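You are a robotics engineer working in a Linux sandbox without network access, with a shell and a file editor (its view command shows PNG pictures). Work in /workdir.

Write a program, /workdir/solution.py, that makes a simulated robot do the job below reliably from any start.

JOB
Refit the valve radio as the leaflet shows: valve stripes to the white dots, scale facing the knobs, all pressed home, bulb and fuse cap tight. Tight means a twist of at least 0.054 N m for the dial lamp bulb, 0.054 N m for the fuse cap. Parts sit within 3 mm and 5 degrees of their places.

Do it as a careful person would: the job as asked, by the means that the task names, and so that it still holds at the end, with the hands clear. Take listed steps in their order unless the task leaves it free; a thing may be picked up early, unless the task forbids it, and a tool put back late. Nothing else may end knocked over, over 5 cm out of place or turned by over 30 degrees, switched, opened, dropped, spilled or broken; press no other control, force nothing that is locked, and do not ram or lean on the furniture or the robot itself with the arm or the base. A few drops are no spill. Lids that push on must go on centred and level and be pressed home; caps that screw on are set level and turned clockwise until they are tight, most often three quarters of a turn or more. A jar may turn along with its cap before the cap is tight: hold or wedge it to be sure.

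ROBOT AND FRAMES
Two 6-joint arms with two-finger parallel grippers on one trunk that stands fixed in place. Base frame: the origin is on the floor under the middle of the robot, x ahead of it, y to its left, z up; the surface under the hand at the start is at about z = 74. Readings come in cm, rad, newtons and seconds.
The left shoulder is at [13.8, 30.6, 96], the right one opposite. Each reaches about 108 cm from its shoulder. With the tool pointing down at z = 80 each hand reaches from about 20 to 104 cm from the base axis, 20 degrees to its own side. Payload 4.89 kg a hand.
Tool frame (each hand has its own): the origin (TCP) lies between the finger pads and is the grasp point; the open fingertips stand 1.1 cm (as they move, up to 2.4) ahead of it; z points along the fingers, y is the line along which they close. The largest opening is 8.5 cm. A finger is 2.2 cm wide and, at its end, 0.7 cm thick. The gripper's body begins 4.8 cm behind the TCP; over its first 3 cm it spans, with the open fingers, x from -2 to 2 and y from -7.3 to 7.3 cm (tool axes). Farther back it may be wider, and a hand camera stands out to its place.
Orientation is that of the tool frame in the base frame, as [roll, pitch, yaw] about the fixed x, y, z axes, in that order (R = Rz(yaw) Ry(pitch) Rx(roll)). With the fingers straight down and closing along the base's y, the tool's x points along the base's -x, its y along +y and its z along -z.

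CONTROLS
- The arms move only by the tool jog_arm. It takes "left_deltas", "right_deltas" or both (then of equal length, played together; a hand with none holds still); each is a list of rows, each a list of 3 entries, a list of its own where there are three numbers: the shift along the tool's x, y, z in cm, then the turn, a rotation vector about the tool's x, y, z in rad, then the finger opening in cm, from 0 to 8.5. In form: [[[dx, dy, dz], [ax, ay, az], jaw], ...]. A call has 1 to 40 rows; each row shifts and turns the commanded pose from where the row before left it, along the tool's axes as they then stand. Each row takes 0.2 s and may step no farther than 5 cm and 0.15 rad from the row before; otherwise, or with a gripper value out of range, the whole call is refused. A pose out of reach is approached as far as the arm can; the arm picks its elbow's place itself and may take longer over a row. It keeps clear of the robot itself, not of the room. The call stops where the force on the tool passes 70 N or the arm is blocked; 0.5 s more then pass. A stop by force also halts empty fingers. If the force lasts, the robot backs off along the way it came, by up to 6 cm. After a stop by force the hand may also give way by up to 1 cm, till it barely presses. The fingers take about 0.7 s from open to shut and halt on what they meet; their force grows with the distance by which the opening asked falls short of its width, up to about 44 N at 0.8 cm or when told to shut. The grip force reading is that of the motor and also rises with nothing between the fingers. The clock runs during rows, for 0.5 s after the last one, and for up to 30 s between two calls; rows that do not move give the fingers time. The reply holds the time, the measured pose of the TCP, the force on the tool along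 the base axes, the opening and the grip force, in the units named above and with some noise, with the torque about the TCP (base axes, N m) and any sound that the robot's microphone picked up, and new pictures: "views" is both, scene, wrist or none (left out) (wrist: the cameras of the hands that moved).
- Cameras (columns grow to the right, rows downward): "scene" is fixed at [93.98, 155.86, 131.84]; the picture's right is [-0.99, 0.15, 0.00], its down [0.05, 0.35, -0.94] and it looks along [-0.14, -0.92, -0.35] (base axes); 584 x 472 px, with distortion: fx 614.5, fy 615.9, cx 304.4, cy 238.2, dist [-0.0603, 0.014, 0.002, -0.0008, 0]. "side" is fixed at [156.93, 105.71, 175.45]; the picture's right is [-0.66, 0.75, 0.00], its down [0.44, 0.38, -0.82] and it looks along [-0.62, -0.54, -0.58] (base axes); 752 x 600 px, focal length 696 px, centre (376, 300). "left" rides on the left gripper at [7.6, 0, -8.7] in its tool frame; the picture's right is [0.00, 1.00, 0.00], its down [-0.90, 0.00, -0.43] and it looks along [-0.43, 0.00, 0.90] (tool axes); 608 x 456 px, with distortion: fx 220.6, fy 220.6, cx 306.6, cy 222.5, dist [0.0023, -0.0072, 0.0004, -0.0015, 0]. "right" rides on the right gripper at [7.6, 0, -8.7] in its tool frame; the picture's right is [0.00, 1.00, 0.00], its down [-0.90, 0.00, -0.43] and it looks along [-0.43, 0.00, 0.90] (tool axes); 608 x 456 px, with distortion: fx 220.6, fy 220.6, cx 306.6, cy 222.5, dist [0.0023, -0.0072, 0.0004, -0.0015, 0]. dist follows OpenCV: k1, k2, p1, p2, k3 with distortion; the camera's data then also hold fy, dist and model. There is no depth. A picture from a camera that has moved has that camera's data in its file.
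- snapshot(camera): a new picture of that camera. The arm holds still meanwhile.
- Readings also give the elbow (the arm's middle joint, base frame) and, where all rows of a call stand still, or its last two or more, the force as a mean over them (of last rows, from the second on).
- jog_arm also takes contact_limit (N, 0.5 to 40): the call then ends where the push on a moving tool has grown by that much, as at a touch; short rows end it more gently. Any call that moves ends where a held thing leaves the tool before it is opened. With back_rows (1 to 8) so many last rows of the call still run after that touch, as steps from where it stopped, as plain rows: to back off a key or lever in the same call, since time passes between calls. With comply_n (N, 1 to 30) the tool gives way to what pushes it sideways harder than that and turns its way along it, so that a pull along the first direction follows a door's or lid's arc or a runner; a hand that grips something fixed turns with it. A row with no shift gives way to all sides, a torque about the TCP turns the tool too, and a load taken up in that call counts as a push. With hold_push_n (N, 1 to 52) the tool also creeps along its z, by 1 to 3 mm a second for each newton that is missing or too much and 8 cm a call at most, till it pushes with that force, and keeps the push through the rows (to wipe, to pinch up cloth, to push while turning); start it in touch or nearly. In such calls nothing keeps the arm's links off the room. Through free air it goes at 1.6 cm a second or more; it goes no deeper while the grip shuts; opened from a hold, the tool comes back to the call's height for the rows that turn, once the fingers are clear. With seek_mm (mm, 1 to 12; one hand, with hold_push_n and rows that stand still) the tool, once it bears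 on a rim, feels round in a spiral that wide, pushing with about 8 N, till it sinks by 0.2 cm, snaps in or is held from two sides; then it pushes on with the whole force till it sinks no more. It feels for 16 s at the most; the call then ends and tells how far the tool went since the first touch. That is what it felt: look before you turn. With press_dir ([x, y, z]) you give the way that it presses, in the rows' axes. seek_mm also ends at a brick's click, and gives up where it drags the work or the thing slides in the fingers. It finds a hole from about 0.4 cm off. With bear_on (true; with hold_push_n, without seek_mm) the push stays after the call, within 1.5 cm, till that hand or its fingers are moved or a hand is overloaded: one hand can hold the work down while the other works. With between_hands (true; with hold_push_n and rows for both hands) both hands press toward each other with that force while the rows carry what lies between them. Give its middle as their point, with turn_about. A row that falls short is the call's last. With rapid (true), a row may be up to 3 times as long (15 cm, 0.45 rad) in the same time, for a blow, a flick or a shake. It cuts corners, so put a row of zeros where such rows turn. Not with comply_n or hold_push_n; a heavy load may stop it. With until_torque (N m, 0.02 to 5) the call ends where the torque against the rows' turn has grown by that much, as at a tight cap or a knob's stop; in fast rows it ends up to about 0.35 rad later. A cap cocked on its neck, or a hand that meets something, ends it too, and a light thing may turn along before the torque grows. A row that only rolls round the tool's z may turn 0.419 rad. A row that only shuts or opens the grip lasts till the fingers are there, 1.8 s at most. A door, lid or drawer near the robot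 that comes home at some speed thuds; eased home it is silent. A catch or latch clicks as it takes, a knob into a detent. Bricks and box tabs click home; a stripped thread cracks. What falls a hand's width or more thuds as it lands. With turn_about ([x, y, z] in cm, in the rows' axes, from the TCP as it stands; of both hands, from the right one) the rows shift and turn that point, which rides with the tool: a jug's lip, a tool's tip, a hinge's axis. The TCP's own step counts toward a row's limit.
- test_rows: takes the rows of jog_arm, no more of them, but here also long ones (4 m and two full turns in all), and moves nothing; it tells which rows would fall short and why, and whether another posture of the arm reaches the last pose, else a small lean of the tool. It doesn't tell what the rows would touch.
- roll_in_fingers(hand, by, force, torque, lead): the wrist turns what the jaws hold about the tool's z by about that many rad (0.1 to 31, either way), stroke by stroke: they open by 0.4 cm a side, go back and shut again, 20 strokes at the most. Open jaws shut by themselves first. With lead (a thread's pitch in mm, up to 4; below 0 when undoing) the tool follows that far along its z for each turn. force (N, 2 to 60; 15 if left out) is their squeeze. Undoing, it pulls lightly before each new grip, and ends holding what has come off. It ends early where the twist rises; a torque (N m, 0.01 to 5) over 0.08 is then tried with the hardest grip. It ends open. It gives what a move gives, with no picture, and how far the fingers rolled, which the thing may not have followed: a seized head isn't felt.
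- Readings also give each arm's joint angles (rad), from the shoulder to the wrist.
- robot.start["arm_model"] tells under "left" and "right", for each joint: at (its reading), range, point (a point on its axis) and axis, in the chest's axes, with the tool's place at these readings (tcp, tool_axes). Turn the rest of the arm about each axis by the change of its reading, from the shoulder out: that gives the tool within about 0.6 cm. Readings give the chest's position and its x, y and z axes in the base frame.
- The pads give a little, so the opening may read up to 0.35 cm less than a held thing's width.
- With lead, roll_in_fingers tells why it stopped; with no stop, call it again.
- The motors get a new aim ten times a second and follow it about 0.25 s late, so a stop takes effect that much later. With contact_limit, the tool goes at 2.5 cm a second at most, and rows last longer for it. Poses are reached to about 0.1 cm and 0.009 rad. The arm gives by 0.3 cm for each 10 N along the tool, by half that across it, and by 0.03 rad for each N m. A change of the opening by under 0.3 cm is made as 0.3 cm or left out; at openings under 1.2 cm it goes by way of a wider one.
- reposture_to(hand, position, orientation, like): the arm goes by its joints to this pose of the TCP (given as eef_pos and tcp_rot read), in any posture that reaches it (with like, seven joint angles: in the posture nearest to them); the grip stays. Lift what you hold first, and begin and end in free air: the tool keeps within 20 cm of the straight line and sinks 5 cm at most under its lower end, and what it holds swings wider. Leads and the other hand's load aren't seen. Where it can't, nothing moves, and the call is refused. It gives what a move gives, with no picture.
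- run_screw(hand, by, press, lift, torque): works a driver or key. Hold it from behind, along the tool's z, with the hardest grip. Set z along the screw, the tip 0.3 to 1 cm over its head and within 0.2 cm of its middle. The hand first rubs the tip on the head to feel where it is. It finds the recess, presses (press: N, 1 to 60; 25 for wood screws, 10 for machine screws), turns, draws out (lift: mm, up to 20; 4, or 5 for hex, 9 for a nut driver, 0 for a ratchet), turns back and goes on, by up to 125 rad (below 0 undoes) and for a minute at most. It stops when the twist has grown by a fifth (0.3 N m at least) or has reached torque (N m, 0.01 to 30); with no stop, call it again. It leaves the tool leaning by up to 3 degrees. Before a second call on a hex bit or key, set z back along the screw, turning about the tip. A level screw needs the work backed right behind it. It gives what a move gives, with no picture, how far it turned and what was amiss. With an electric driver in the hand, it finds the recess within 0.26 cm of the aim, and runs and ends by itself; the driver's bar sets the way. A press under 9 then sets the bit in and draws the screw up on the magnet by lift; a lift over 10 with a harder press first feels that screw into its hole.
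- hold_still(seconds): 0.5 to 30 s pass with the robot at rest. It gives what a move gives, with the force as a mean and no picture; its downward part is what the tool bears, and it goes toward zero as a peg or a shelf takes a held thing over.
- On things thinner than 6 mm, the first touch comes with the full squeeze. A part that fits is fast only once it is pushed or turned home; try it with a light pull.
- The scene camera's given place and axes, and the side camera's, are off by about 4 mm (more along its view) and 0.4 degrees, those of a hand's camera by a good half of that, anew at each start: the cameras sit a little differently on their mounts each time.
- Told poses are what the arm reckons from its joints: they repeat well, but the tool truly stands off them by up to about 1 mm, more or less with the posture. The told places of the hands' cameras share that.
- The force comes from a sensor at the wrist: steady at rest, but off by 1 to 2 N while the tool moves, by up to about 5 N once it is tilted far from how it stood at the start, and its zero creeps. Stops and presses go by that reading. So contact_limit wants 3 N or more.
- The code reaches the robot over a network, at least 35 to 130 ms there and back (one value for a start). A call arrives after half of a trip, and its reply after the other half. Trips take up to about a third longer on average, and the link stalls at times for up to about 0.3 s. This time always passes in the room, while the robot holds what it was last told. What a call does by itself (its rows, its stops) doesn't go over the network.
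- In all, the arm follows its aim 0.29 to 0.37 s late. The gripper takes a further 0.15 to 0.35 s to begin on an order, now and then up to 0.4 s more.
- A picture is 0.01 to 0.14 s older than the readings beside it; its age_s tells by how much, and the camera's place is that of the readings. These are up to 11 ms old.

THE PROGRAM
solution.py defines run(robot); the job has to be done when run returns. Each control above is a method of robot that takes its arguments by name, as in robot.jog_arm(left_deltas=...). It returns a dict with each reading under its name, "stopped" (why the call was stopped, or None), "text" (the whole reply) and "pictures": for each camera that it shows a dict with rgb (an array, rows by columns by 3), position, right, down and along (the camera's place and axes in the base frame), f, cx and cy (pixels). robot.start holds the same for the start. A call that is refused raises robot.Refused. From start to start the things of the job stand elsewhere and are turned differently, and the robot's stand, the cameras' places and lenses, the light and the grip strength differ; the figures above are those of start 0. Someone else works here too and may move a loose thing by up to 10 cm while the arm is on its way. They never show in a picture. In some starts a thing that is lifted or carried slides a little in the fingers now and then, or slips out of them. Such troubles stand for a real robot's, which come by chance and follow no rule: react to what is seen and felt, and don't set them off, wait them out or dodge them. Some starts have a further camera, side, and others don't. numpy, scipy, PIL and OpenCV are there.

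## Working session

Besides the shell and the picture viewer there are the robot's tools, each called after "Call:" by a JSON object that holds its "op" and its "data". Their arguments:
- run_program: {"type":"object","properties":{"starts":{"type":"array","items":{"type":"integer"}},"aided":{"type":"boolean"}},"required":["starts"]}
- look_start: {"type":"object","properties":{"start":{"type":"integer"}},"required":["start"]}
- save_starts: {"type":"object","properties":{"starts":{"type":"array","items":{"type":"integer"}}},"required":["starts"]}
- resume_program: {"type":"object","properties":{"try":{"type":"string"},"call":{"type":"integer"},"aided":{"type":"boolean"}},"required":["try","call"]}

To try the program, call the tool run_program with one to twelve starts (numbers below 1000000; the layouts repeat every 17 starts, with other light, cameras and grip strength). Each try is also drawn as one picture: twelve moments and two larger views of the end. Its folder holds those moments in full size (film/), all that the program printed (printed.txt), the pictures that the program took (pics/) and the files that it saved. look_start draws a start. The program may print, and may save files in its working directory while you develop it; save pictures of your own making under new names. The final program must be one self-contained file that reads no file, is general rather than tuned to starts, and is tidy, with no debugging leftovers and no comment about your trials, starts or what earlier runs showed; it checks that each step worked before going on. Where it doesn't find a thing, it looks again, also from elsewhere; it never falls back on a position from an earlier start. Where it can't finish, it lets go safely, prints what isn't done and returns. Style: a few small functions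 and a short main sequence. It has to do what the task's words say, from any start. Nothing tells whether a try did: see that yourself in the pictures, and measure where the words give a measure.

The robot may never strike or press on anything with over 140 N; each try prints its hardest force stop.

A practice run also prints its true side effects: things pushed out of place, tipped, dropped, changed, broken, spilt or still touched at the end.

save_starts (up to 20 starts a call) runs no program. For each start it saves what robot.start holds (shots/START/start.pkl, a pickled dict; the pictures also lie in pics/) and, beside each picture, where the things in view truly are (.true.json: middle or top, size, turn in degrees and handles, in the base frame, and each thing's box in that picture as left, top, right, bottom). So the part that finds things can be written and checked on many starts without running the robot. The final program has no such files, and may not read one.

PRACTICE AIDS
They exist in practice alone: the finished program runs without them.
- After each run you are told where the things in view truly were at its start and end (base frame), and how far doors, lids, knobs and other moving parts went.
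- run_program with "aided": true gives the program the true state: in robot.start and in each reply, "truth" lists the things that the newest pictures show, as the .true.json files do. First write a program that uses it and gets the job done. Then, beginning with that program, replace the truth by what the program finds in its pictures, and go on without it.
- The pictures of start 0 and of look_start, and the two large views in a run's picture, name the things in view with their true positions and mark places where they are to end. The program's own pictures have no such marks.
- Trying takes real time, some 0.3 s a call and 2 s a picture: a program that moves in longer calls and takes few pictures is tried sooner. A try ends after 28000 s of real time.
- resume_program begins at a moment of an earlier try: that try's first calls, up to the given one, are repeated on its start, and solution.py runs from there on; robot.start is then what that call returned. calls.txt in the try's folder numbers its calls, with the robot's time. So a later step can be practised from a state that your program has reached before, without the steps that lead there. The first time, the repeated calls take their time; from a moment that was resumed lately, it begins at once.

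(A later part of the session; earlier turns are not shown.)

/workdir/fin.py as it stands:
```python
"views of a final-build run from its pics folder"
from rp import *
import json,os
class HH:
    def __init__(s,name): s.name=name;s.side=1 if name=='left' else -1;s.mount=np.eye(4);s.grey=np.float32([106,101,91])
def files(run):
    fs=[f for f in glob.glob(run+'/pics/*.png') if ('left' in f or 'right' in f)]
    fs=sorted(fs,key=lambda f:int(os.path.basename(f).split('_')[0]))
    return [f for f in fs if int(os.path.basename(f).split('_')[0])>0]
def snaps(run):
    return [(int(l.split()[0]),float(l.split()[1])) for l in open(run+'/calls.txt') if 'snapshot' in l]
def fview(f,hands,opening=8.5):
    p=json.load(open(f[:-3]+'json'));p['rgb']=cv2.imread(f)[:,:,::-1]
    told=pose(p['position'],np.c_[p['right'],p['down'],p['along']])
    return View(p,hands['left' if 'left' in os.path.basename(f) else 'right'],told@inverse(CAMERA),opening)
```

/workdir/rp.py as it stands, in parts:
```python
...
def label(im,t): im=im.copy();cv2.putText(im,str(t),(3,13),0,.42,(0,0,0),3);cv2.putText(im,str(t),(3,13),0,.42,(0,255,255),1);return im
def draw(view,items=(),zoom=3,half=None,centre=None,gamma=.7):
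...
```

View /tmp/o.png

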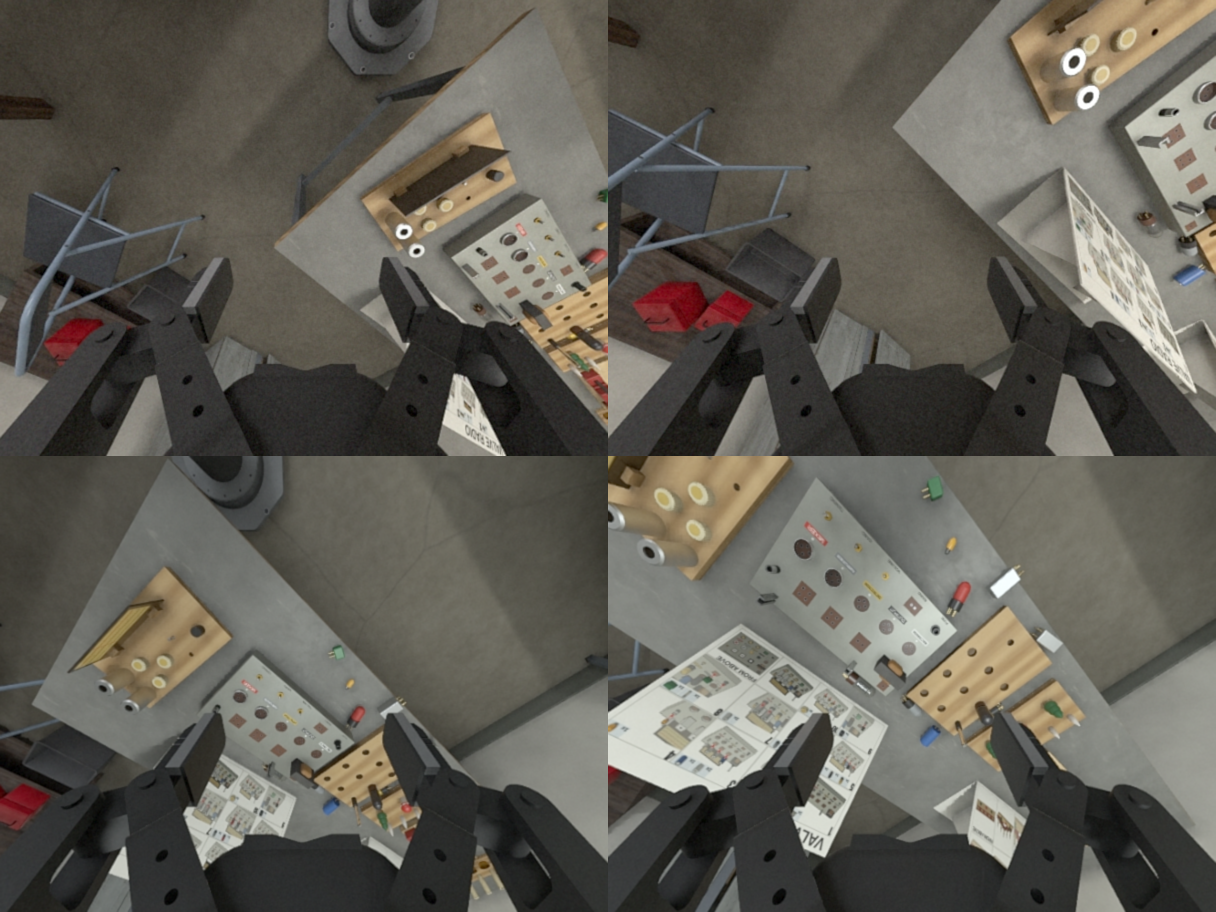

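```bash
cd /workdir; sed -n 120,160p src/35_models.py; sed -n '1,/^class Chart/p' src/40_fitting.py
```

```text
# The deck's frame: x along the valve row toward the mixer, y from the knobs to the scale, z = 0 on the deck.
VALVE_X = {"rectifier": -13.0, "output": -6.5, "detector": 0.0, "amplifier": 6.5, "mixer": 13.0}
VALVE_Y = -1.25
PLATES = [(-4.8, 5.2), (2.5, 5.2), (9.0, 5.2)]
FUSE_HOLDER, LAMP_HOLDER, SHAFTS = (-14.0, -8.0), (15.0, 5.2), [(0.0, -8.2), (6.5, -8.2), (13.0, -8.2)]

# MARKS are outlines that a pose is refined by. A LOOK is what a thing is found by: (materials, level, points, weight).
DECK_MARKS = ([disc(x, VALVE_Y, 1.54) for x in (-13.0, -6.5, 0.0)] + [patch(x, y, 3.4, 3.4) for x, y in PLATES]
              + [patch(-7.5, -8.0, 3.2, 2.4), patch(-15.0, 9.5, 2.2, 2.2)]
              + [patch(x, -4.6, 4.4, 1.0) for x in VALVE_X.values()]
              + [disc(x, -3.55, 0.22) for x in VALVE_X.values()])
BROWN_PLACES = PLATES + [(x, VALVE_Y) for x in (-13.0, -6.5, 0.0)] + [(-7.5, -8.0)]
DECK_LOOK = [("brown", DECK_Z, spots(BROWN_PLACES, 1.1), 1.0), ("brown", DECK_Z, rings(BROWN_PLACES, 2.9), -1.0),
             ("red", DECK_Z, area(13, -4.6, 3.6, 0.4), 0.3),
             ("gold amber ochre", DECK_Z, area(0, -4.6, 3.6, 0.4), 0.3)]

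# The rack is the board with the holes, the tray the one with the scale. Their frames lie in the middle of their tops.
RACK_HOLES = [(x, y) for x in (6.3, 0.0, -6.3) for y in (-3.5, 4.0, 11.5) if (x, y) != (-6.3, 11.5)]
RACK_FLAT = (-3.0, -8.5, 0.0)
AERIAL_HOLE, PLUG_HOLE, BULB_HOLE = (-6.3, 11.5), (2.0, -11.0), (-6.0, -5.0)
KNOB_PLACES, CAP_PLACE = [(-6.0, 5.5), (-0.5, 5.5), (-3.5, 0.25)], (-3.5, -11.0)
TRAY_STANDS = {"knob": [shift(*place) for place in KNOB_PLACES], "fuse cap": [shift(*CAP_PLACE)],
               "screening can": [shift(-6.0, 11.5), shift(0.0, 11.5)], "fuse": [shift(-1.0, -5.0, -1.4)],
               "bulb": [shift(*BULB_HOLE, -0.9)], "scale": [flat(5.2, 0.0, 0.0, -np.pi / 2)]}
RACK_MARKS = [disc(x, y, 1.08) for x, y in RACK_HOLES] + [disc(*PLUG_HOLE, 0.72), patch(0, 0, 18, 30) + [0, 0, -0.01]]
TRAY_MARKS = [disc(*BULB_HOLE, 0.5), patch(0, 0, 18, 30)]


def wood_look(z, width, depth):
    return [("wood", z, area(0, 0, width - 1, depth - 1, 0.5), 0.3),
            ("wood", z, border(0, 0, width - 1.5, depth - 1.5), 0.4),
            ("wood", z, border(0, 0, width + 1.5, depth + 1.5), -0.7)]


RACK_LOOK = wood_look(RACK_Z, 18, 30) + [("wood", RACK_Z, spots(RACK_HOLES, 0.7), -0.7),
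                                         ("wood", RACK_Z, rings(RACK_HOLES, 2.4), 0.7)]
TRAY_LOOK = wood_look(TRAY_Z, 18, 30) + [("wood", 78.0, spots(KNOB_PLACES + [CAP_PLACE], 0.9), -0.7),
                                         ("wood", TRAY_Z, area(-3.5, -5, 8, 4), 0.7)]
SPARE_LOOK, SPARE_MARKS = wood_look(TRAY_Z, 15, 28), [patch(0, 0, 15, 28)]

# ---------------------------------------------------------------- fitting models to pictures

def in_sight(view, points, solids):
    """Which of the points no solid hides from the camera."""
    runs = np.array([0.7, 1.5, 2.5, 4.0, 6.0, 9.0])[:, None]
    rays = points + runs[..., None] * unit(view.camera[:3, 3] - points)
    return (distances(solids, rays, 1.0) > 0.04 * runs).all(0)


def outline(view, pieces, T, spacing=2.5):
    """Model points on the outlines that the view shows, with their outward normals in the picture."""
    cover, eye, found = view.hidden.copy(), apply(inverse(T), view.camera[:3, 3]), []
    for vertices in sorted(pieces, key=lambda piece: np.linalg.norm(piece.mean(0) - eye)):
        pixels = view.project(apply(T, vertices))
        ring = cv2.convexHull(pixels.astype(np.float32), returnPoints=False)[:, 0]
        ring = np.r_[ring, ring[0]]
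        sides = np.diff(pixels[ring], axis=0) + 1e-9
        run = np.r_[0, np.cumsum(np.linalg.norm(sides, axis=1))]
        if 6 < run[-1] < 4000:
            at = np.arange(spacing / 2, run[-1], spacing)
            points = np.stack([np.interp(at, run, vertices[ring, axis]) for axis in range(3)], -1)
            normals = unit(sides[np.searchsorted(run, at) - 1][:, ::-1] * [1, -1])
            marks = view.project(apply(T, points))
            free = (sample(cover, marks + 1.5 * normals, 1) == 0) & (sample(cover, marks - 1.5 * normals, 1) == 0)
            found.append((points[free], normals[free]))
        if np.ptp(vertices[:, 2]) > 0 or np.ptp(vertices[:, 0]) < 10:
            fill(cover, pixels, 1)
    return [np.concatenate(column) for column in zip(*found)] if found else (np.zeros((0, 3)), np.zeros((0, 2)))


def nearest_edges(view, pixels, normals, reach):
    """The edge next to each pixel along its normal, and a weight for its contrast."""
    steps = np.arange(-reach - 1.5, reach + 1.6, 0.5)
    line = pixels[:, None] + steps[None, :, None] * normals[:, None]
    along = (normals[:, ::-1] * [1, -1])[:, None]
    profile = np.sqrt(sum(sample(view.rgb, line + k * along) for k in (-1, 0, 1)) / 3 / view.hand.grey + 0.05)
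    slope = np.linalg.norm(profile[:, 3:] - profile[:, :-3], axis=2)
    middle = (steps[3:] + steps[:-3]) / 2
    before, here, after = slope[:, :-2], slope[:, 1:-1], slope[:, 2:]
    merit = np.sqrt(here) * ((here > before) & (here >= after)) * np.exp(-(middle[1:-1] / reach) ** 2)
    pick = np.arange(len(pixels)), merit.argmax(1)
    nudge = 0.25 * (before - after)[pick] / np.minimum((before - 2 * here + after)[pick], -1e-6)
    weight = np.clip((here[pick] - 0.03) / 0.08, 0, 1) * (merit[pick] > 0)
    return pixels + (middle[1:-1][pick[1]] + nudge.clip(-0.5, 0.5))[:, None] * normals, weight


def fit_edges(views, pieces, place, slack, reaches=(6, 4, 2.5, 2), solids=()):
    """Finds the numbers n for which the model at place(n, view) lies on the pictures' edges.

    slack tells how far each number may be from zero. Also gives the share of the outline that met an edge."""
    numbers, share = np.zeros(len(slack)), 0.0
    for reach in reaches:
        marks = []
        for view in views:
            T = place(numbers, view)
            points, normals = outline(view, pieces, T)
            seen = in_sight(view, apply(T, points), solids) if len(solids) else slice(None)
            points, normals = points[seen], normals[seen]
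            if len(points) > 8:
                pixels = view.project(apply(T, points))
                marks.append((view, points, normals, *nearest_edges(view, pixels, normals, reach)))
        if not marks:
            return numbers, 0.0
        weights = np.concatenate([mark[4] for mark in marks])

        def misses(n):
            return np.concatenate([dot(view.project(apply(place(n, view), points)) - edges, normals)
                                   for view, points, normals, edges, _ in marks])

        for _ in range(4):
            miss = misses(numbers)
            slopes = np.stack([misses(numbers + 1e-4 * e) - miss for e in np.eye(len(slack))], 1) / 1e-4
            weighted = slopes.T * weights / (1 + (miss / (0.3 * reach)) ** 2)
            prior = 1 / np.asarray(slack, float) ** 2
            numbers = numbers - np.linalg.solve(weighted @ slopes + np.diag(prior), weighted @ miss + prior * numbers)
        share = np.mean((abs(misses(numbers)) < 1.0) & (weights > 0.2))
    return numbers, share


def edge_support(view, pieces, T):
    """How much of the outline, above all of its stretches that run across the picture, lies on edges."""
    points, normals = outline(view, pieces, T, 1.5)
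    if not len(points):
        return 0.0
    pixels = view.project(apply(T, points))
    edges, weights = nearest_edges(view, pixels, normals, 2)
    support = weights * np.exp(-(dot(edges - pixels, normals) / 1.3) ** 2)
    return np.average(support, weights=normals[:, 1] ** 2 + 1e-3)


def nudged(T, n):
    """T moved on its level by n = (x, y, yaw)."""
    return shift(*T[:3, 3]) @ flat(n[0], n[1], 0, n[2]) @ pose(rotation=T[:3, :3])


def fit_flat(views, pieces, T, reaches=(6, 4, 2.5, 2), solids=(), slack=(1.0, 1.0, 0.3)):
    """Refines the pose of a thing that rests on a level surface."""
    n, share = fit_edges(views, pieces, lambda n, view: nudged(T, n), slack, reaches, solids)
    return nudged(T, n), share


class Chart:
```

```bash
cd /workdir; cat > a115.py <<'EOF'
from fin import *
run='runs/036_start115';H={k:HH(k) for k in ('left','right')}
fs=files(run);S=snaps(run);print(len(fs),len(S))
ims=[]
for f,s in zip(fs,S):
    if 800<s[1]<1200:
        v=fview(f,H);print(s,v.tool[:3,3].round(1),v.tool[:3,2].round(2))
EOF
python a115.py 2>&1 | tail -90
```

```text
1163 1163
(446, 842.4) [103.8  45.5  89.8] [ 0.34 -0.   -0.94]
(448, 844.7) [102.1  53.1  89.6] [ 0.34  0.03 -0.94]
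(456, 869.4) [102.4  44.5  90. ] [ 0.35 -0.01 -0.94]
(458, 871.6) [101.   52.2  89.7] [ 0.34  0.03 -0.94]
(466, 897.4) [103.4  43.5  89.9] [ 0.35 -0.02 -0.94]
(468, 899.7) [102.2  51.   89.7] [ 0.34  0.03 -0.94]
(476, 923.4) [104.1  42.7  89.9] [ 0.34 -0.01 -0.94]
(478, 925.7) [102.9  50.4  89.6] [ 0.34  0.02 -0.94]
(481, 938.8) [105.1  42.6  83.3] [ 0.49  0.46 -0.74]
(494, 961.5) [81.3 52.5 85.2] [ 0.76  0.05 -0.65]
(518, 993.3) [84.1 55.1 90.1] [-0. -0. -1.]
(520, 998.0) [89.3 54.6 90. ] [-0. -0. -1.]
(522, 1000.0) [88.3 60.9 87. ] [-0. -0. -1.]
(524, 1002.6) [83.  47.5 88.2] [ 0.35  0.02 -0.94]
(526, 1007.3) [91.4 57.4 87. ] [-0.01  0.   -1.  ]
(528, 1009.9) [78.5 44.8 87. ] [ 0.01 -0.01 -1.  ]
(530, 1014.6) [83.4 52.8 87.1] [-0. -0. -1.]
(542, 1034.9) [72.7 29.3 86.6] [ 0.  0. -1.]
(561, 1063.9) [84.  67.8 88.8] [ 0. -0. -1.]
(563, 1067.0) [84.4 71.6 88.9] [ 0. -0. -1.]
(571, 1085.2) [83.5 68.4 88.7] [-0. -0. -1.]
(573, 1088.3) [83.7 72.3 88.7] [-0. -0. -1.]
(575, 1095.5) [41.4 -4.3 91.3] [ 0.  0. -1.]
(577, 1098.2) [ 58.9 -17.5  91.5] [ 0.  0. -1.]
(579, 1100.9) [77.2 -0.1 91.4] [-0. -0. -1.]
(581, 1103.8) [54.7  6.9 91.6] [-0. -0. -1.]
(583, 1106.5) [55.9 28.4 91.6] [-0.  0. -1.]
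(585, 1109.0) [65.7 45.1 91.7] [ 0. -0. -1.]
(587, 1111.3) [76.3 34.5 91.7] [ 0. -0. -1.]
(589, 1113.6) [84.2 21.1 91.6] [-0.  0. -1.]
(591, 1115.9) [92.4 32.3 91.7] [ 0. -0. -1.]
(593, 1118.2) [85.6 43.7 91.7] [ 0. -0. -1.]
(595, 1120.6) [77.7 57.1 91.8] [-0. -0. -1.]
(597, 1122.9) [87.6 67.1 91.7] [ 0. -0. -1.]
(599, 1125.2) [94.4 55.5 91.7] [-0.  0. -1.]
(601, 1127.7) [104.4  46.3  90.7] [ 0.34  0.04 -0.94]
(603, 1144.1) [ 32.2  -5.  102.6] [-0.   -0.01 -1.  ]
(605, 1146.8) [ 49.8 -18.3 102.5] [ 0. -0. -1.]
(607, 1149.5) [ 67.   -4.5 102.5] [ 0.  0. -1.]
(609, 1152.4) [ 44.6   2.1 102.5] [ 0.  0. -1.]
(611, 1154.9) [ 46.9  20.1 102.6] [ 0.  0. -1.]
(613, 1157.4) [ 56.6  36.7 102.5] [ 0. -0. -1.]
(615, 1159.7) [ 67.3  26.1 102.7] [ 0. -0. -1.]
(617, 1162.0) [ 77.9  15.6 102.6] [-0. -0. -1.]
(619, 1164.5) [ 93.2  27.4 101.2] [ 0.34 -0.04 -0.94]
(621, 1167.0) [ 79.2  38.1 102.6] [ 0.  0. -1.]
(623, 1169.2) [ 68.6  48.8 102.7] [ 0. -0. -1.]
(625, 1171.9) [ 87.3  59.7 101.3] [ 0.33  0.09 -0.94]
(627, 1174.2) [ 95.3  51.4 100.8] [ 0.34  0.05 -0.94]
(629, 1176.5) [106.8  40.5 100.5] [ 0.57  0.02 -0.82]
(631, 1191.2) [37.5 -6.3 97.3] [ 0.  0. -1.]
(633, 1193.8) [ 52.4 -16.9  97.5] [-0.  0. -1.]
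(635, 1196.7) [73.5 -2.3 97.5] [-0.   -0.01 -1.  ]
(637, 1199.6) [51.1  4.6 97.4] [ 0.  0. -1.]
```

```bash
cd /workdir; sed -n 558,575p runs/036_start115/calls.txt; cat > a115.py <<'EOF'
from fin import *
run='runs/036_start115';H={k:HH(k) for k in ('left','right')}
fs=files(run);S=snaps(run)
ims=[]
for f,s in zip(fs,S):
    if s[0] in (561,563,571,573):
        v=fview(f,H);ims.append(label(draw(v,zoom=3,half=100,centre=(78,66.8,75)),s))
cv2.imwrite('/tmp/o.png',np.vstack([np.hstack(ims[:2]),np.hstack(ims[2:])]))
EOF
python a115.py 2>&1 | tail -90
```

```text
558 1057.1 s jog_arm
559 1058.8 s jog_arm
560 1063.8 s jog_arm
561 1063.9 s snapshot
562 1066.9 s jog_arm
563 1067.0 s snapshot
564 1072.7 s jog_arm
565 1074.2 s jog_arm
566 1075.3 s hold_still
567 1078.1 s jog_arm
568 1081.4 s jog_arm
569 1083.0 s jog_arm
570 1085.2 s jog_arm
571 1085.2 s snapshot
572 1088.2 s jog_arm
573 1088.3 s snapshot
574 1095.4 s jog_arm
575 1095.5 s snapshot
```

View /tmp/o.png

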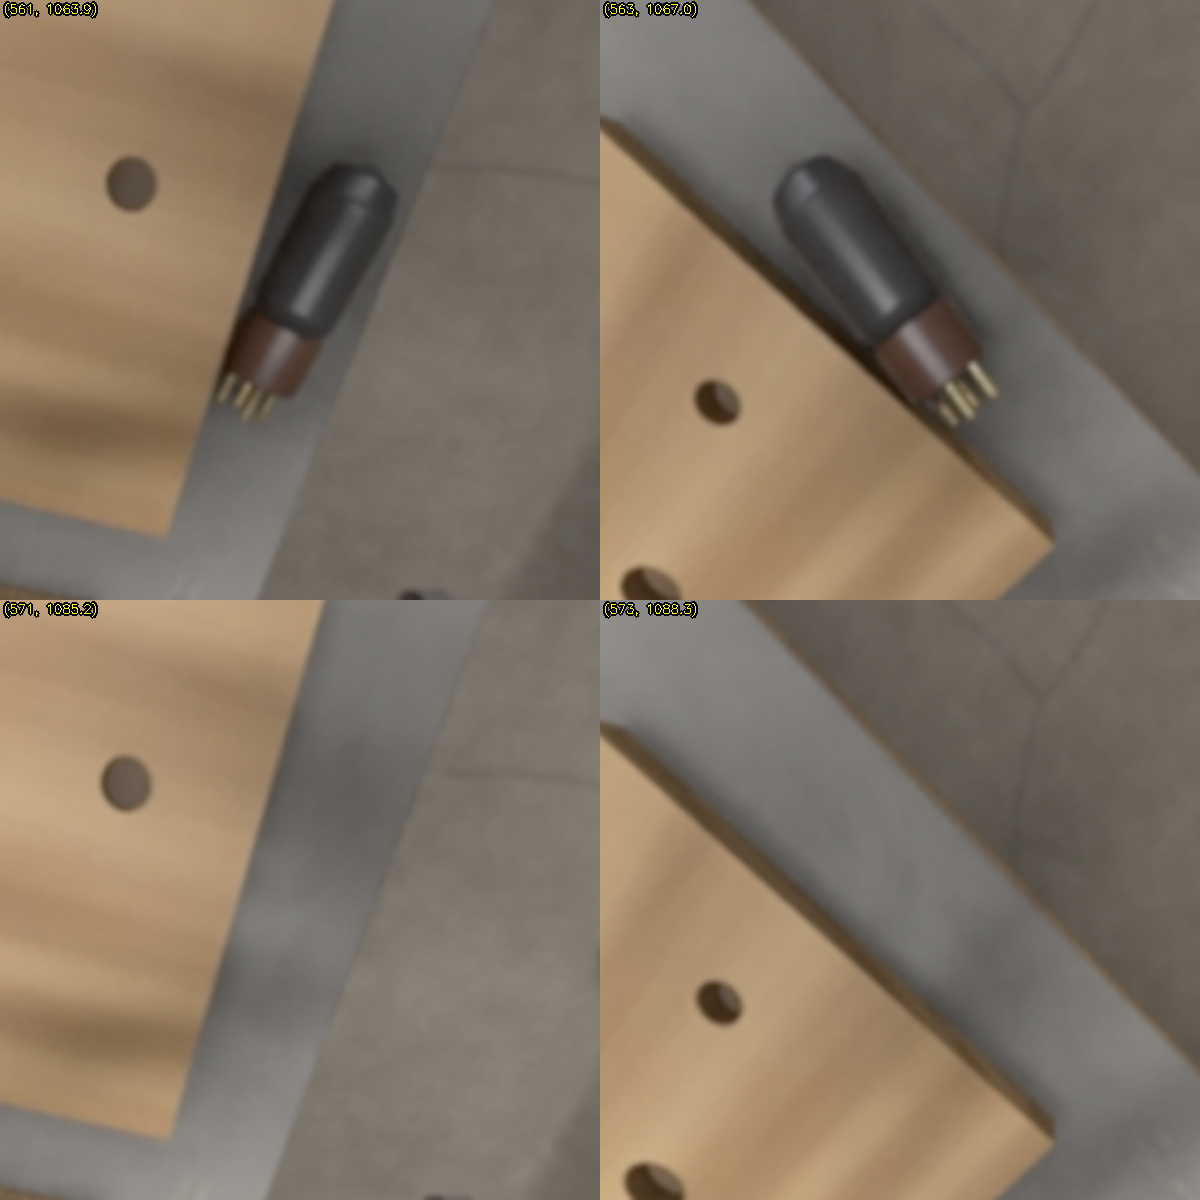

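```bash
cd /workdir; cat dbg_wraps.py | head -80; grep -h "drag" runs/03[0-5]_start*/log.txt | wc -l; grep "drag" runs/03[3-5]_start*/log.txt | cut -c1-220 | head -70
```

```text
_wrap('overview',lambda h:'',lambda b,h:(b.hand.name,{k:_p(v) for k,v in b.frames.items()}))
_wrap('calibrate',None,lambda r,b:(b.hand.mount[:3,3],rotvec(b.hand.mount)*57.3,_p(b.frames['deck']),[(t['centre'],t['yaw']) for n,t in _R.truth.items() if 'chassis' in n]))
_wrap('survey',lambda b,*a:'',lambda r,b,*a:({k:_p(v) for k,v in b.frames.items()},len(b.bystanders)))
_wrap('Bench.find_parts',None,lambda r,b,ps,*a:('\n'+' '*22).join(f'{p.name} {_p(p.T)} r{p.rating:.2f} {_err(p)}' for p in ps))
_wrap('inspect',lambda b,p:(_dump(b,'i%d'%_R.n),p.name)[1],lambda r,b,p:f'{_p(p.T)} roll_known {p.roll_known} {_err(p)}')
_nm=next_move
def next_move(b,*a,**k): _dump(b,'n%d'%_R.n);return _nm(b,*a,**k)
_wrap('next_move',None,lambda r,b,p,o,*a:f'{len(o)} options; {_g(r[0])} seat={r[1]}')
_wrap('close_in',None,lambda r,b,p,*a:f'{r} {_p(p.T)} {_err(p)}')
_wrap('Hand.seek',None,lambda r,h:'sunk %.2f at %s %s'%(r,h.tool[:3,3],h.stopped[:50]))
_wrap('feel_socket',None,lambda r,b,home:'%s H %.2f %s'%(r,b.hand.tool[2,3]-home,_p(b.hand.tool@inverse(b.grasp.hold))))
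_wrap('put_back',lambda b:'')
_wrap('pick',lambda b,p,g:_g(g),lambda r,b,*a:f'{r} open {b.hand.opening}')
def _ml(b): _dump(b,'m%d'%_R.n);_ml.h=b.grasp.hold.copy();_ml.d=b.frames['deck'].copy();return ''
_wrap('measure_load',_ml,lambda r,b:f'hold change {(_ml.h@inverse(b.grasp.hold))[:3,3]} {rotvec(_ml.h@inverse(b.grasp.hold))*57.3} deck {(inverse(_ml.d)@b.frames["deck"])[:3,3]} {_err(replace(b.load,T=b.hand.tool@inverse(b.grasp.hold)))}')
_wrap('set_in',lambda b,g,*a:(_p(g),np.round(a,2).tolist()))
_wrap('ease_down',None,lambda r,h,*a,**k:f'height {r[0]:.2f} lever {r[1][:2]} at {h.tool[:3,3]}')
_wrap('in_the_way',None,lambda r,*a:r and r.name)
_wrap('drag_plan',None,lambda r,*a:r and r[1:])
_wrap('drag',lambda *a:'')
_wrap('screw_tight',lambda *a:'',lambda r,b,p:f'ok {p.screwed:.1f}')
_wrap('recover',lambda *a:'')
def _fit(b,p): _dump(b,'%02d'%b.parts.index(p));return '#%d %s'%(b.parts.index(p),p.name)
_wrap('fit',_fit)
_wrap('travel')
_wrap('press_home',lambda *a:'')
_wrap('stripe_roll',None,lambda r,v,T,*a:r if r is None else '%.0f -> %s'%(np.degrees(r),_p(T@turn(Z*r))))
_wrap('pin_roll',None,lambda r,v,k,T,*a:r if r is None else '%.0f -> %s'%(np.degrees(r),_p(T@turn(Z*r))))
214
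runs/034_start85/log.txt: 659 1179s c 98   drag_plan -> (array([ 2.21, -2.31,  0.  ]), array([ 1.1 , -1.16,  0.  ]))
runs/034_start85/log.txt: 659 1179s c 98   drag 
runs/034_start86/log.txt:  99  220s c 83   drag_plan -> (array([-0.3 , -1.47,  0.  ]), array([-0.3 , -1.47,  0.  ]))
runs/034_start86/log.txt:  99  220s c 83   drag 
runs/034_start87/log.txt: 284  588s c149   drag_plan -> (array([-1.5,  0.1,  0. ]), array([-1.5,  0.1,  0. ]))
runs/034_start87/log.txt: 284  588s c149   drag 
runs/034_start87/log.txt: 773 1679s c551   drag_plan -> (array([1.46, 0.36, 0.  ]), array([1.46, 0.36, 0.  ]))
runs/034_start87/log.txt: 773 1679s c551   drag 
runs/034_start87/log.txt: 833 1830s c608   drag_plan -> None
runs/034_start87/log.txt: 839 1845s c616   drag_plan -> None
runs/034_start87/log.txt: 873 1937s c666   drag_plan -> None
runs/034_start87/log.txt: 879 1953s c674   drag_plan -> None
runs/034_start88/log.txt:1068 1933s c146   drag_plan -> (array([-1.36, -0.63,  0.  ]), array([-1.36, -0.63,  0.  ]))
runs/034_start88/log.txt:1068 1933s c146   drag 
runs/034_start89/log.txt: 353  692s c149   drag_plan -> (array([1.23, 0.86, 0.  ]), array([1.23, 0.86, 0.  ]))
runs/034_start89/log.txt: 353  692s c149   drag 
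runs/034_start89/log.txt: 415  826s c186   drag_plan -> None
runs/034_start89/log.txt: 421  836s c190   drag_plan -> None
runs/034_start89/log.txt: 455  905s c216   drag_plan -> None
runs/034_start89/log.txt: 461  915s c221   drag_plan -> None
runs/034_start90/log.txt: 911 1622s c133   drag_plan -> (array([-0.99, -1.25,  0.  ]), array([-0.5 , -0.63,  0.  ]))
runs/034_start90/log.txt: 911 1622s c133   drag 
runs/034_start90/log.txt:1173 2045s c158   drag_plan -> (array([-1.43,  0.46, -0.  ]), array([-1.43,  0.46, -0.  ]))
runs/034_start90/log.txt:1173 2045s c158   drag 
runs/034_start90/log.txt:1183 2072s c162   drag_plan -> (array([-2.45, -4.36,  0.  ]), array([-2.45, -4.36,  0.  ]))
runs/034_start90/log.txt:1183 2072s c162   drag 
runs/034_start91/log.txt: 637 1208s c 71   drag_plan -> (array([ 0.94, -1.17,  0.  ]), array([ 0.94, -1.17,  0.  ]))
runs/034_start91/log.txt: 637 1208s c 71   drag 
runs/034_start91/log.txt: 679 1301s c 95   drag_plan -> (array([-1.25, -0.99, -0.  ]), array([-0.63, -0.5 , -0.  ]))
runs/034_start91/log.txt: 679 1301s c 95   drag 
runs/034_start91/log.txt: 689 1330s c 96   drag_plan -> (array([ 0.93, -1.18,  0.  ]), array([ 0.93, -1.18,  0.  ]))
runs/034_start91/log.txt: 689 1330s c 96   drag 
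runs/034_start91/log.txt: 813 1565s c116   drag_plan -> (array([-0.61,  1.37,  0.  ]), array([-0.61,  1.37,  0.  ]))
runs/034_start91/log.txt: 813 1565s c116   drag 
runs/034_start91/log.txt:1175 2187s c155   drag_plan -> (array([-7.08,  7.06,  0.  ]), array([-7.08,  7.06,  0.  ]))
runs/034_start91/log.txt:1175 2187s c155   drag 
runs/034_start91/log.txt:1185 2222s c157   drag_plan -> (array([-3.54,  3.53,  0.  ]), array([-3.54,  3.53,  0.  ]))
runs/034_start91/log.txt:1185 2222s c157   drag 
runs/034_start92/log.txt: 179  285s c 58   drag_plan -> (array([ 2.13, -2.11,  0.  ]), array([ 2.13, -2.11,  0.  ]))
runs/034_start92/log.txt: 179  285s c 58   drag 
runs/034_start92/log.txt: 423  721s c 70   drag_plan -> (array([ 1.58, -2.55,  0.  ]), array([ 1.58, -2.55,  0.  ]))
runs/034_start92/log.txt: 423  721s c 70   drag 
runs/034_start94/log.txt: 303  501s c 48   drag_plan -> (array([-0.68, -1.34,  0.  ]), array([-0.68, -1.34,  0.  ]))
runs/034_start94/log.txt: 303  501s c 48   drag 
runs/034_start95/log.txt: 346  579s c 64   drag_plan -> (array([-2.85, -1.45,  0.  ]), array([-1.43, -0.73,  0.  ]))
runs/034_start95/log.txt: 346  579s c 64   drag 
runs/034_start95/log.txt: 356  607s c 65   drag_plan -> (array([-1.35,  2.68,  0.  ]), array([-1.35,  2.68,  0.  ]))
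runs/034_start95/log.txt: 356  607s c 65   drag 
runs/034_start95/log.txt: 564 1081s c 80   drag_plan -> (array([1.17, 1.09, 0.  ]), array([0.59, 0.54, 0.  ]))
runs/034_start95/log.txt: 564 1081s c 80   drag 
runs/034_start95/log.txt: 574 1110s c 81   drag_plan -> (array([-4.82,  5.08,  0.  ]), array([-4.82,  5.08,  0.  ]))
runs/034_start95/log.txt: 574 1110s c 81   drag 
runs/034_start97/log.txt: 544 1010s c 59   drag_plan -> (array([ 1.06, -1.06,  0.  ]), array([ 1.06, -1.06,  0.  ]))
runs/034_start97/log.txt: 544 1010s c 59   drag 
runs/034_start97/log.txt: 554 1038s c 61   drag_plan -> (array([ 2.05, -2.19,  0.  ]), array([ 2.05, -2.19,  0.  ]))
runs/034_start97/log.txt: 554 1038s c 61   drag 
runs/035_start100/log.txt: 322  517s c 54   drag_plan -> (array([-1.13, -0.99,  0.  ]), array([-1.13, -0.99,  0.  ]))
runs/035_start100/log.txt: 322  517s c 54   drag 
runs/035_start102/log.txt: 660 1205s c 79   drag_plan -> (array([ 2.21, -2.32,  0.  ]), array([ 1.1 , -1.16,  0.  ]))
runs/035_start102/log.txt: 660 1205s c 79   drag 
runs/035_start103/log.txt: 684 1262s c 80   drag_plan -> (array([-0.33, -1.46,  0.  ]), array([-0.33, -1.46,  0.  ]))
runs/035_start103/log.txt: 684 1262s c 80   drag 
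runs/035_start103/log.txt: 694 1290s c 84   drag_plan -> (array([-0.34, -1.46,  0.  ]), array([-0.34, -1.46,  0.  ]))
runs/035_start103/log.txt: 694 1290s c 84   drag 
runs/035_start103/log.txt: 705 1321s c 85   drag_plan -> (array([-0.35, -1.46,  0.  ]), array([-0.35, -1.46,  0.  ]))
runs/035_start103/log.txt: 705 1321s c 85   drag 
runs/035_start103/log.txt: 715 1342s c 88   drag_plan -> None
runs/035_start104/log.txt: 264  467s c 51   drag_plan -> (array([ 1.5 , -0.09,  0.  ]), array([ 1.5 , -0.09,  0.  ]))
runs/035_start104/log.txt: 264  467s c 51   drag 
runs/035_start104/log.txt: 274  495s c 52   drag_plan -> (array([-1.5 ,  0.09,  0.  ]), array([-1.5 ,  0.09,  0.  ]))
```

```bash
cd /workdir; cat src/55_planning.py src/50_solids.py
```

```text
# ---------------------------------------------------------------- choosing grasps

@dataclass(eq=False)
class Part:
    name: str
    place: tuple  # on the deck
    home: float  # the height of its foot over the deck once it is in
    depth: float  # how far it goes down from where a miss would stop it
    free: float  # how far above home it is clear of its seat
    touch: float  # the force, in N, that tells of a miss
    pressed: bool = True  # whether it has to be pressed home
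    T: np.ndarray = None  # its pose, while it is found and not in the hand
    rating: float = 0.0  # how well the pictures bore that pose out
    roll_known: bool = False
    screwed: float = 0.0  # how far it has been turned in its thread
    tried: tuple = ()  # the tool poses that were used on it
    cleared: tuple = ()  # the parts that were moved out of its way
    fallen: bool = False  # whether it may rest in any pose
    fitted: bool = False

    @property
    def kind(self):
        return KINDS[self.name]

    @property
    def may_be_upended(self):
        return self.fallen and bool(self.kind.foot) and not self.kind.pins

    @property
    def middle(self):
        return middle_of(self.kind, self.T)


@dataclass(eq=False)
class Grasp:
    hold: np.ndarray  # the tool's pose in the part's frame
    width: float
    slack: float  # room on each side while the fingers come and go
    cost: float
    firm: bool  # good for pushing the part home
    goal: np.ndarray = None  # where the part is to go
    origin: np.ndarray = None  # the tool's pose when the part was taken


def contact_heights(kind, axis, hold):
    """The heights on the part, 0.1 apart, at which the pads bear on it."""
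    tip = fingertip(kind.widths[axis])
    half = min(kind.half[1 - axis], 1.5)
    across = np.arange(0.1 - half, half, 0.2) if kind.square else (-0.2, 0, 0.2)
    along = np.arange(*kind.grip, 0.1)
    x, _, ahead = apply(inverse(hold), corners(across, (0,), along)).T
    return along[((abs(x) < 1.1) & (ahead < tip) & (ahead > tip - 3.7)).reshape(-1, len(along)).sum(0) >= 3]


def hold_choices(kind, width):
    """Tool poses round the part's axis: (tilt in degrees, the side that the camera is on, pose)."""
    heights = np.linspace(*kind.grip, 11 if len(kind.bands) > 1 else 7)
    aslant = list(itertools.product(heights, (-1.3, -1.0, -0.6, -0.3, 0.0, 0.25, 0.45, 0.7, 1.1, 1.9)))
    straight = [(z, 0) for z in np.arange(*kind.grip, 0.2)]
    for tilt, camera in itertools.product((0, 15, 30, 40, 50, 60, 75, 90, 110, 130, 145), (0, 1)):
        lean = turn(Y * np.radians(tilt)) @ turn(X * np.pi) @ turn(Z * np.pi * camera)
        for z, depth in aslant if tilt else straight:
            yield tilt, camera, shift(z=z) @ lean @ shift(z=depth - fingertip(width))


@functools.lru_cache(None)
def holds(kind, axis):
    """Tool poses that close along y on the part's width along that axis, with their cost, firmness and family.

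    A valve's base is good enough for moving it about."""
    width, found = kind.widths[axis], []
    base = kind.bands[0][2] if len(kind.bands) > 1 else 0.0
    wanted = min(2.6, 0.8 * (kind.grip[1] - max(kind.grip[0], base + 0.3)))
    for tilt, camera, hold in hold_choices(kind, width):
        heights, lowest = contact_heights(kind, axis, hold), apply(hold, finger_balls(width)[:, :3])[:, 2].min()
        length, on_base = 0.1 * len(heights), (heights < base + 0.25).any()
        cost = (3 * max(0, 1 - length / wanted) - 0.1 * length + 0.8 * min(tilt / 57, 1.6) ** 2 + 0.03 * lowest
                + 0.1 * abs(hold[0, 3]) + 1.5 * on_base)
        firm = length > 0.55 * wanted and tilt <= 60 and not on_base
        if length > 0.45:
            found.append((hold, cost, firm, 1000 * tilt + 100 * camera + int(12 * lowest / kind.height + 20)))
    columns, palm = [np.array(column) for column in zip(*found)], hand_balls(width)
    free = clearance([body(kind, np.eye(4))], columns[0], palm[abs(palm[:, 1]) < 1], table=False) > 0
    return [column[free] for column in columns]


@functools.lru_cache(None)
def end_holds(kind):
    """The same for pinching the part from end to end, which is only good for laying it down elsewhere."""
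    found = []
    for camera, side, depth in itertools.product((1, -1), (0, 0.4, -0.4), (0.3, 0.6, 0.9)):
        hold = aimed(Z * kind.height / 2, -X, Y * camera) @ shift(side, 0, depth - fingertip(kind.height))
        found.append((hold, 4 - depth + abs(side), False, camera))
    return [np.array(column) for column in zip(*found)]


def rolls(part):
    """The turns about the part's axis at which the fingers may close on it, each with the axis they close along."""
    kind, up = part.kind, np.arctan2(part.T[2, 1], part.T[2, 0])
    if kind.square:
        found = [(0, 1), (np.pi, 1)] + ([(np.pi / 2, 0), (-np.pi / 2, 0)] if kind.half[0] < 4 else [])
    else:
        found = [(roll, 1) for roll in (compass(24) if is_on_end(part.T) else up + np.radians((0, -10, 10, -20, 20)))]
    if kind.pins and kind.height < 7.5 and not is_on_end(part.T):
        found += [(up + lean, 2) for lean in np.radians((0, -15, 15, -30, 30, -42, 42, -54, 54))]
    return found


def strain(joints):
    """A cost for postures near the ends of the elbow's and the wrist's ranges."""
    bend, roll = joints[:, 2], abs(joints[:, 5])
    return 2 * (0.6 - bend).clip(0) + 8 * (bend - 2.48).clip(0) + 0.05 * roll ** 2 + 5 * (roll - 2.7).clip(0)


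def staleness(part, tools):
    """A cost for tool poses like those used on the part before, so that a failed attempt isn't just repeated."""
    near = lambda T: np.linalg.norm(tools[:, :3, 3] - T[:3, 3], axis=1) < 1.0
    return sum(2.5 * near(T) * (tools[:, :3, 2] @ T[:3, 2] > 0.97) for T in part.tried)


def grasps(solids, side, part):
    """The ways to take the part where it is."""
    found = []
    for roll, axis in rolls(part):
        stack, costs, firm, family = holds(part.kind, axis) if axis < 2 else end_holds(part.kind)
        stack, width = turn(Z * roll) @ stack, part.kind.widths[axis]
        tools = part.T @ stack
        joints, usable = backward(side, tools)
        costs = costs + strain(joints) / 2 + (tools[:, 2, 1] / 0.35) ** 2 + staleness(part, tools)
        usable &= (tools[:, 2, 2] < -0.45) & (abs(tools[:, 2, 1]) < 0.4) & (joints[:, 2] < 2.6)
        usable[usable] = clearance(solids, tools[usable], finger_balls(width)[::6]) > 0
        left, best = np.flatnonzero(usable), {}
        for slack, penalty in ((0.7, 0.0), (0.4, 0.3), (0.2, 1.2)):
            room = approach_clearance(solids, side, tools[left], width + 2 * slack)
            for i, free in zip(left[room > 0], room[room > 0]):
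                cost = costs[i] + penalty + 4 * max(0, 0.2 - free)
                if family[i] not in best or cost < best[family[i]].cost:
                    best[family[i]] = Grasp(stack[i], width, slack, cost, firm[i])
            left = left[room < 0.1]
        found += best.values()
    return found


def pairings(solids, side, part, options, goals, goal_costs=0.0):
    """The grasps, each with a goal at which the hand has room to let go, the best first."""
    if not options or not len(goals):
        return
    tools = (np.array(goals)[None] @ np.array([grasp.hold for grasp in options])[:, None]).reshape(-1, 4, 4)
    joints, reachable = backward(side, tools)
    costs = (np.array([grasp.cost for grasp in options])[:, None] + goal_costs + np.zeros(len(goals))).ravel()
    costs += strain(joints) + staleness(part, tools)
    widths = np.repeat([grasp.width for grasp in options], len(goals))
    order = np.argsort(costs)
    order, weighed = order[(reachable & (tools[:, 2, 2] < -0.45))[order]], 0
    for batch in np.array_split(order, len(order) // 300 + 1):
        room = np.full(len(batch), -1.0)
        for width in set(widths[batch]):
            chosen = (widths[batch] == width) & (clearance(solids, tools[batch], finger_balls(width)[::6]) > 0)
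            room[chosen] = approach_clearance(solids, side, tools[batch[chosen]], width + 0.8)
            weighed += max(chosen.sum(), 30)
        totals = costs[batch] + 2 * (0.5 - room).clip(0)
        for k in np.argsort(totals):
            if room[k] > 0:
                yield replace(options[batch[k] // len(goals)], goal=goals[batch[k] % len(goals)], cost=totals[k])
        if weighed > 6000:
            break


# ---------------------------------------------------------------- what the hand must keep clear of

HOVER = 6.0


def block(T, x, y, z, rounding=0.0):
    """A box with these spans in the frame T, its upright edges rounded."""
    spans = np.array([x, y, z], float)
    return T @ shift(*spans.mean(1)), np.ptp(spans, axis=1) / 2, rounding


def post(T, x, y, radius, top):
    return block(T, (x - radius, x + radius), (y - radius, y + radius), (0, top), radius)


def slab(T, width, depth):
    """A flat thing that rests on the table and has its top's middle at T."""
    return block(T, (-width / 2, width / 2), (-depth / 2, depth / 2), (TABLE_Z - 2 - T[2, 3], 0))


def body(kind, T):
    x, y = np.maximum(kind.half, 1.42) if len(kind.bands) > 1 else kind.half
    return block(T, (-x, x), (-y, y), (0, kind.height), 0 if kind.square else x)


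def deck_solids(deck):
    transformer = block(deck, (-16.2, -10.1), (1.9, 8.5), (0, 5.1))
    holders = [post(deck, *FUSE_HOLDER, 1.0, 2.0), post(deck, *LAMP_HOLDER, 0.7, 2.1)]
    shafts = [post(deck, *shaft, 0.7, 1.4) for shaft in SHAFTS]
    collars = [post(deck, VALVE_X[name], VALVE_Y, 1.75, 1.0) for name in ("mixer", "amplifier")]
    brackets = [block(deck, (x - 0.55, x + 0.55), (9.25, 10.75), (0, 4.4)) for x in (-6.8, 12.8)]
    return [slab(deck, 35, 22.5), transformer] + holders + shafts + collars + brackets


def beyond(a, b):
    """The signed distance to a corner, from those to its two faces."""
    return np.sqrt(a.clip(0) ** 2 + b.clip(0) ** 2) + np.maximum(a, b).clip(None, 0)


def distances(solids, points, reach=8.0, table=True):
    """The signed distance from each point to the nearest solid, or to the table; right only up to reach."""
    cloud = np.ascontiguousarray(points.reshape(-1, 3).T, np.float32)
    nearest = np.minimum(cloud[2] - TABLE_Z, reach) if table else np.full_like(cloud[2], reach)
    low, high = cloud.min(1, initial=1e3) - reach, cloud.max(1, initial=-1e3) + reach
    for T, half, rounding in solids:
        extent = abs(T[:3, :3]) @ half
        if (T[:3, 3] + extent > low).all() and (T[:3, 3] - extent < high).all():
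            local, core = inverse(T).astype(np.float32), np.float32(half - (rounding, rounding, 0))
            x, y, z = abs(local[:3, :3] @ cloud + local[:3, 3:]) - core[:, None]
            nearest = np.minimum(nearest, beyond(beyond(x, y) - np.float32(rounding), z))
    return nearest.reshape(points.shape[:-1])


def finger_balls(opening):
    """Rows of x, y, z and radius in the tool frame that cover the two fingers' ends."""
    y, tip = opening / 2, fingertip(opening)
    points = np.r_[corners((-1.1, 1.1), (y, y + 0.72), tip - np.array([0, 0.5, 1.1, 1.9, 2.8, 3.7])),
                   corners((0,), (y, y + 0.72), (tip,)),
                   corners((-0.8, 0.8), (y + 1.38,), tip - np.array([0.6, 1.2, 2.0, 3.0]))]
    return np.c_[np.r_[points, points * [1, -1, 1]], np.full(2 * len(points), 0.06)]


def hand_balls(opening):
    """The same for the rest of the gripper, with a margin."""
    y, tip = opening / 2, fingertip(opening)
    struts = (1.05, (y + 0.75, tip - 4.5), (1.4, -8.4)), (0.5, (y + 2.55, tip - 5.1), (6.1, -7.4))
    links = [(x, *place, 1.05) for x, start, end in struts for place in np.linspace(start, end, 4)]
    quarter = np.array(links + [(0.5, 2.0, -7.6, 1.7), (0.5, 0, -7.6, 1.7), (0, 4.0, -9.5, 2.2)])
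    camera = [(8.4, 0, -10.2, 2.8), (5, 0, -11.3, 2.3), (-3.6, 0, -10.2, 2.6)]
    wrist = [(0, 0, -11.8, 4.3), (0, 0, -15.5, 4.6), (0, 0, -19.5, 5.2)]
    return np.concatenate([quarter * (a, b, 1, 1) for a in (1, -1) for b in (1, -1)] + [camera, wrist])


def gripper_balls(opening):
    return np.r_[finger_balls(opening), hand_balls(opening)]


def part_balls(kind, T):
    """Balls that cover a part at T."""
    radius = min(kind.half) * (1.4 if kind.square else 1.1) + 0.2
    along = lambda low, high: np.linspace(low, high, int((high - low) / 1.5) + 2)
    across = along(-kind.half[0], kind.half[0]) if kind.half[0] > radius else (0,)
    centres = corners(across, (0,), along(min(radius, kind.height / 2), max(kind.height - radius, kind.height / 2)))
    return np.c_[apply(T, centres), np.full(len(centres), radius)]


def clearance(solids, tools, balls, table=True):
    """For a stack of tool poses, how far the balls stay from the solids."""
    centres = balls[:, :3] @ tools[:, :3, :3].transpose(0, 2, 1) + tools[:, None, :3, 3]
    return (distances(solids, centres, table=table) - balls[:, 3]).min(1)


def arm_clearance(solids, side, tools):
    """The same for the arm's links, whose room counts less; below zero also where a pose is out of reach."""
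    joints, reachable = backward(side, tools)
    elbow, end, first, second = forward(side, joints)[1]
    beside = elbow + first - end
    links = ((shoulder(side) + first - end, beside, 8.6, (0.7, 0.85)), (elbow, beside, 8.6, (0.3, 1.0, 1.4)),
             (elbow, end, 4.6, (0.3, 0.42, 0.54, 0.66, 0.77)), (elbow, end, 6.2, (0.87, 1.03)),
             (end, first, 4.6, (-0.2, 0.3, 0.65, 1.0)), (first, second, 4.6, (-0.15, 0.5, 1.1)),
             (second, tools[:, :3, 3], 4.6, (-0.1,)))
    centres, radii = zip(*[(A + (B - A) * share, radius) for A, B, radius, shares in links for share in shares])
    return np.where(reachable, 0.4 * (distances(solids, np.stack(centres, 1), 12) - radii).min(1), -1.0)


def way_out(tools):
    """The steepest way up along which the pads slide off what is between them."""
    return unit(Z - tools[..., :3, 1] * tools[..., 2, 1, None])


def backed_off(tools, distance):
    moved = tools.copy()
    moved[..., :3, 3] += way_out(tools) * distance
    return moved


def corner_clearance(solids, tools, opening):
    """How far the solids' sharp top corners, which may fit between the balls, stay from the fingers."""
    tops = [apply(T, patch(0, 0, 2 * x, 2 * y) + z * Z) for T, (x, y, z), rounding in solids if not rounding]
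    local = (np.concatenate(tops) - tools[:, None, :3, 3]) @ tools[:, :3, :3]
    local[..., 1] = abs(local[..., 1])
    inner = shift(0, opening / 2, fingertip(opening))
    finger = [block(inner, (-1.1, 1.1), (0, 0.72), (-3.7, 0)), block(inner, (-0.8, 0.8), (0, 1.38), (-3.7, -0.6))]
    return distances(finger, local, table=False).min(1) - 0.1


def approach_clearance(solids, side, tools, opening):
    """The least clearance on the way down to each pose."""
    if not len(tools):
        return np.zeros(0)
    least = np.minimum(arm_clearance(solids, side, tools), arm_clearance(solids, side, backed_off(tools, HOVER)))
    for distance in (0, 0.8, 2.0, 4.0, HOVER):
        clear = least > -0.2
        if not clear.any():
            break
        moved = backed_off(tools[clear], distance)
        least[clear] = np.minimum(least[clear], clearance(solids, moved, gripper_balls(opening)))
        if distance < 1:
            least[clear] = np.minimum(least[clear], corner_clearance(solids, moved, opening))
    return least
```

```bash
cd /workdir; ls -d runs/*_start{13,30,47,64,81,98} 2>/dev/null; for r in $(ls -d runs/*_start{13,30,47,64,81,98} 2>/dev/null); do echo $r; grep -A14 "fit #7" $r/log.txt | cut -c1-190; done 2>&1 | tail -70
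```

```text
runs/005_start13
runs/026_start30
runs/029_start47
runs/030_start64
runs/032_start81
runs/033_start47
runs/005_start13
grep: runs/005_start13/log.txt: No such file or directory
runs/026_start30
runs/029_start47
 471  878s c 61 fit #7 output
 471  878s c 61   inspect output
 475  883s c 62     Bench.find_parts -> output (81.60 68.99 75.47 ax-146 el0) r0.64 err[ 0.11 -0.19 -0.03] tyaw35.0 ttilt90
 475  883s c 62   inspect -> (81.60 68.99 75.47 ax-146 el0) roll_known False err[ 0.11 -0.19 -0.03] tyaw35.0 ttilt90
 475  883s c 63   next_move -> 3 options; tilt50 z7.8 x2.1 w2.94 sl0.2 c6.9 goal(83.33 52.82 75.10 up yaw-15 tilt0.0) seat=False
 475  883s c 63   pick tilt50 z7.8 x2.1 w2.94 sl0.2 c6.9 goal(83.33 52.82 75.10 up yaw-15 tilt0.0)
 488  907s c 63   pick -> True open 2.92
 489  912s c 63   measure_load 
 490  912s c 63     stripe_roll -> None
 490  912s c 63   measure_load -> hold change [-0.03  0.11 -0.02] [ 0.52  0.22 -0.  ] deck [0. 0. 0.] err[ 0.1  -0.09  0.06] tyaw60.0 ttilt1
 490  912s c 63   set_in ('(83.57 52.81 75.10 up yaw-15 tilt0.0)', (np.float64(1.2999999999999972), np.float64(1.699999999999997), 3, 3, np.float64(0.8499999999999972)))
 501  924s c 63     ease_down -> height 1.33 lever [ 0.29 -0.86] at [83.84 54.9  84.22]
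 521  947s c 63     ease_down -> height 0.08 lever [-0.   -1.88] at [83.55 54.87 82.97]
 523  950s c 63   inspect output
 527  958s c 63     Bench.find_parts -> output (83.46 52.76 75.10 up yaw-135 tilt0.0) r0.70 err[ 0.06 -0.14  0.03] tyaw69.0 ttilt0
runs/030_start64
runs/032_start81
 876 1406s c 76 fit #7 output
 876 1406s c 76   inspect output
 880 1413s c 77     Bench.find_parts -> output (81.49 69.17 75.47 ax-134 el0) r0.47 err[ 0.56 -0.67 -0.03] tyaw35.0 ttilt90
 880 1413s c 77   inspect -> (81.49 69.17 75.47 ax-134 el0) roll_known False err[ 0.56 -0.67 -0.03] tyaw35.0 ttilt90
 880 1413s c 77   next_move -> 0 options; None seat=True
 880 1413s c 78   drag_plan -> (array([-4.85, -5.04,  0.  ]), array([-4.85, -5.04,  0.  ]))
 880 1413s c 78   drag 
 886 1432s c 78   inspect output
 890 1438s c 79     Bench.find_parts -> output (79.93 68.38 75.47 ax-150 el0) r0.77 err[ 0.09 -0.05  0.07] tyaw-60.0 ttilt90
 894 1446s c 79     Bench.find_parts -> output (79.98 68.37 75.47 ax-150 el0) r0.99 err[ 0.12 -0.05  0.07] tyaw-60.0 ttilt90
 894 1446s c 79   inspect -> (79.98 68.37 75.47 ax-150 el0) roll_known False err[ 0.12 -0.05  0.07] tyaw-60.0 ttilt90
 894 1446s c 81   next_move -> 157 options; tilt50 z7.2 x1.3 w2.94 sl0.4 c3.1 goal(83.35 52.80 75.10 up yaw45 tilt0.0) seat=False
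 896 1452s c 81   close_in -> True (79.99 68.36 75.47 ax-150 el0) err[ 0.13 -0.05  0.07] tyaw-60.0 ttilt90
 896 1452s c 81   pick tilt50 z7.2 x1.3 w2.94 sl0.4 c3.1 goal(83.35 52.80 75.10 up yaw45 tilt0.0)
 904 1464s c 81   pick -> True open 2.85
runs/033_start47
```

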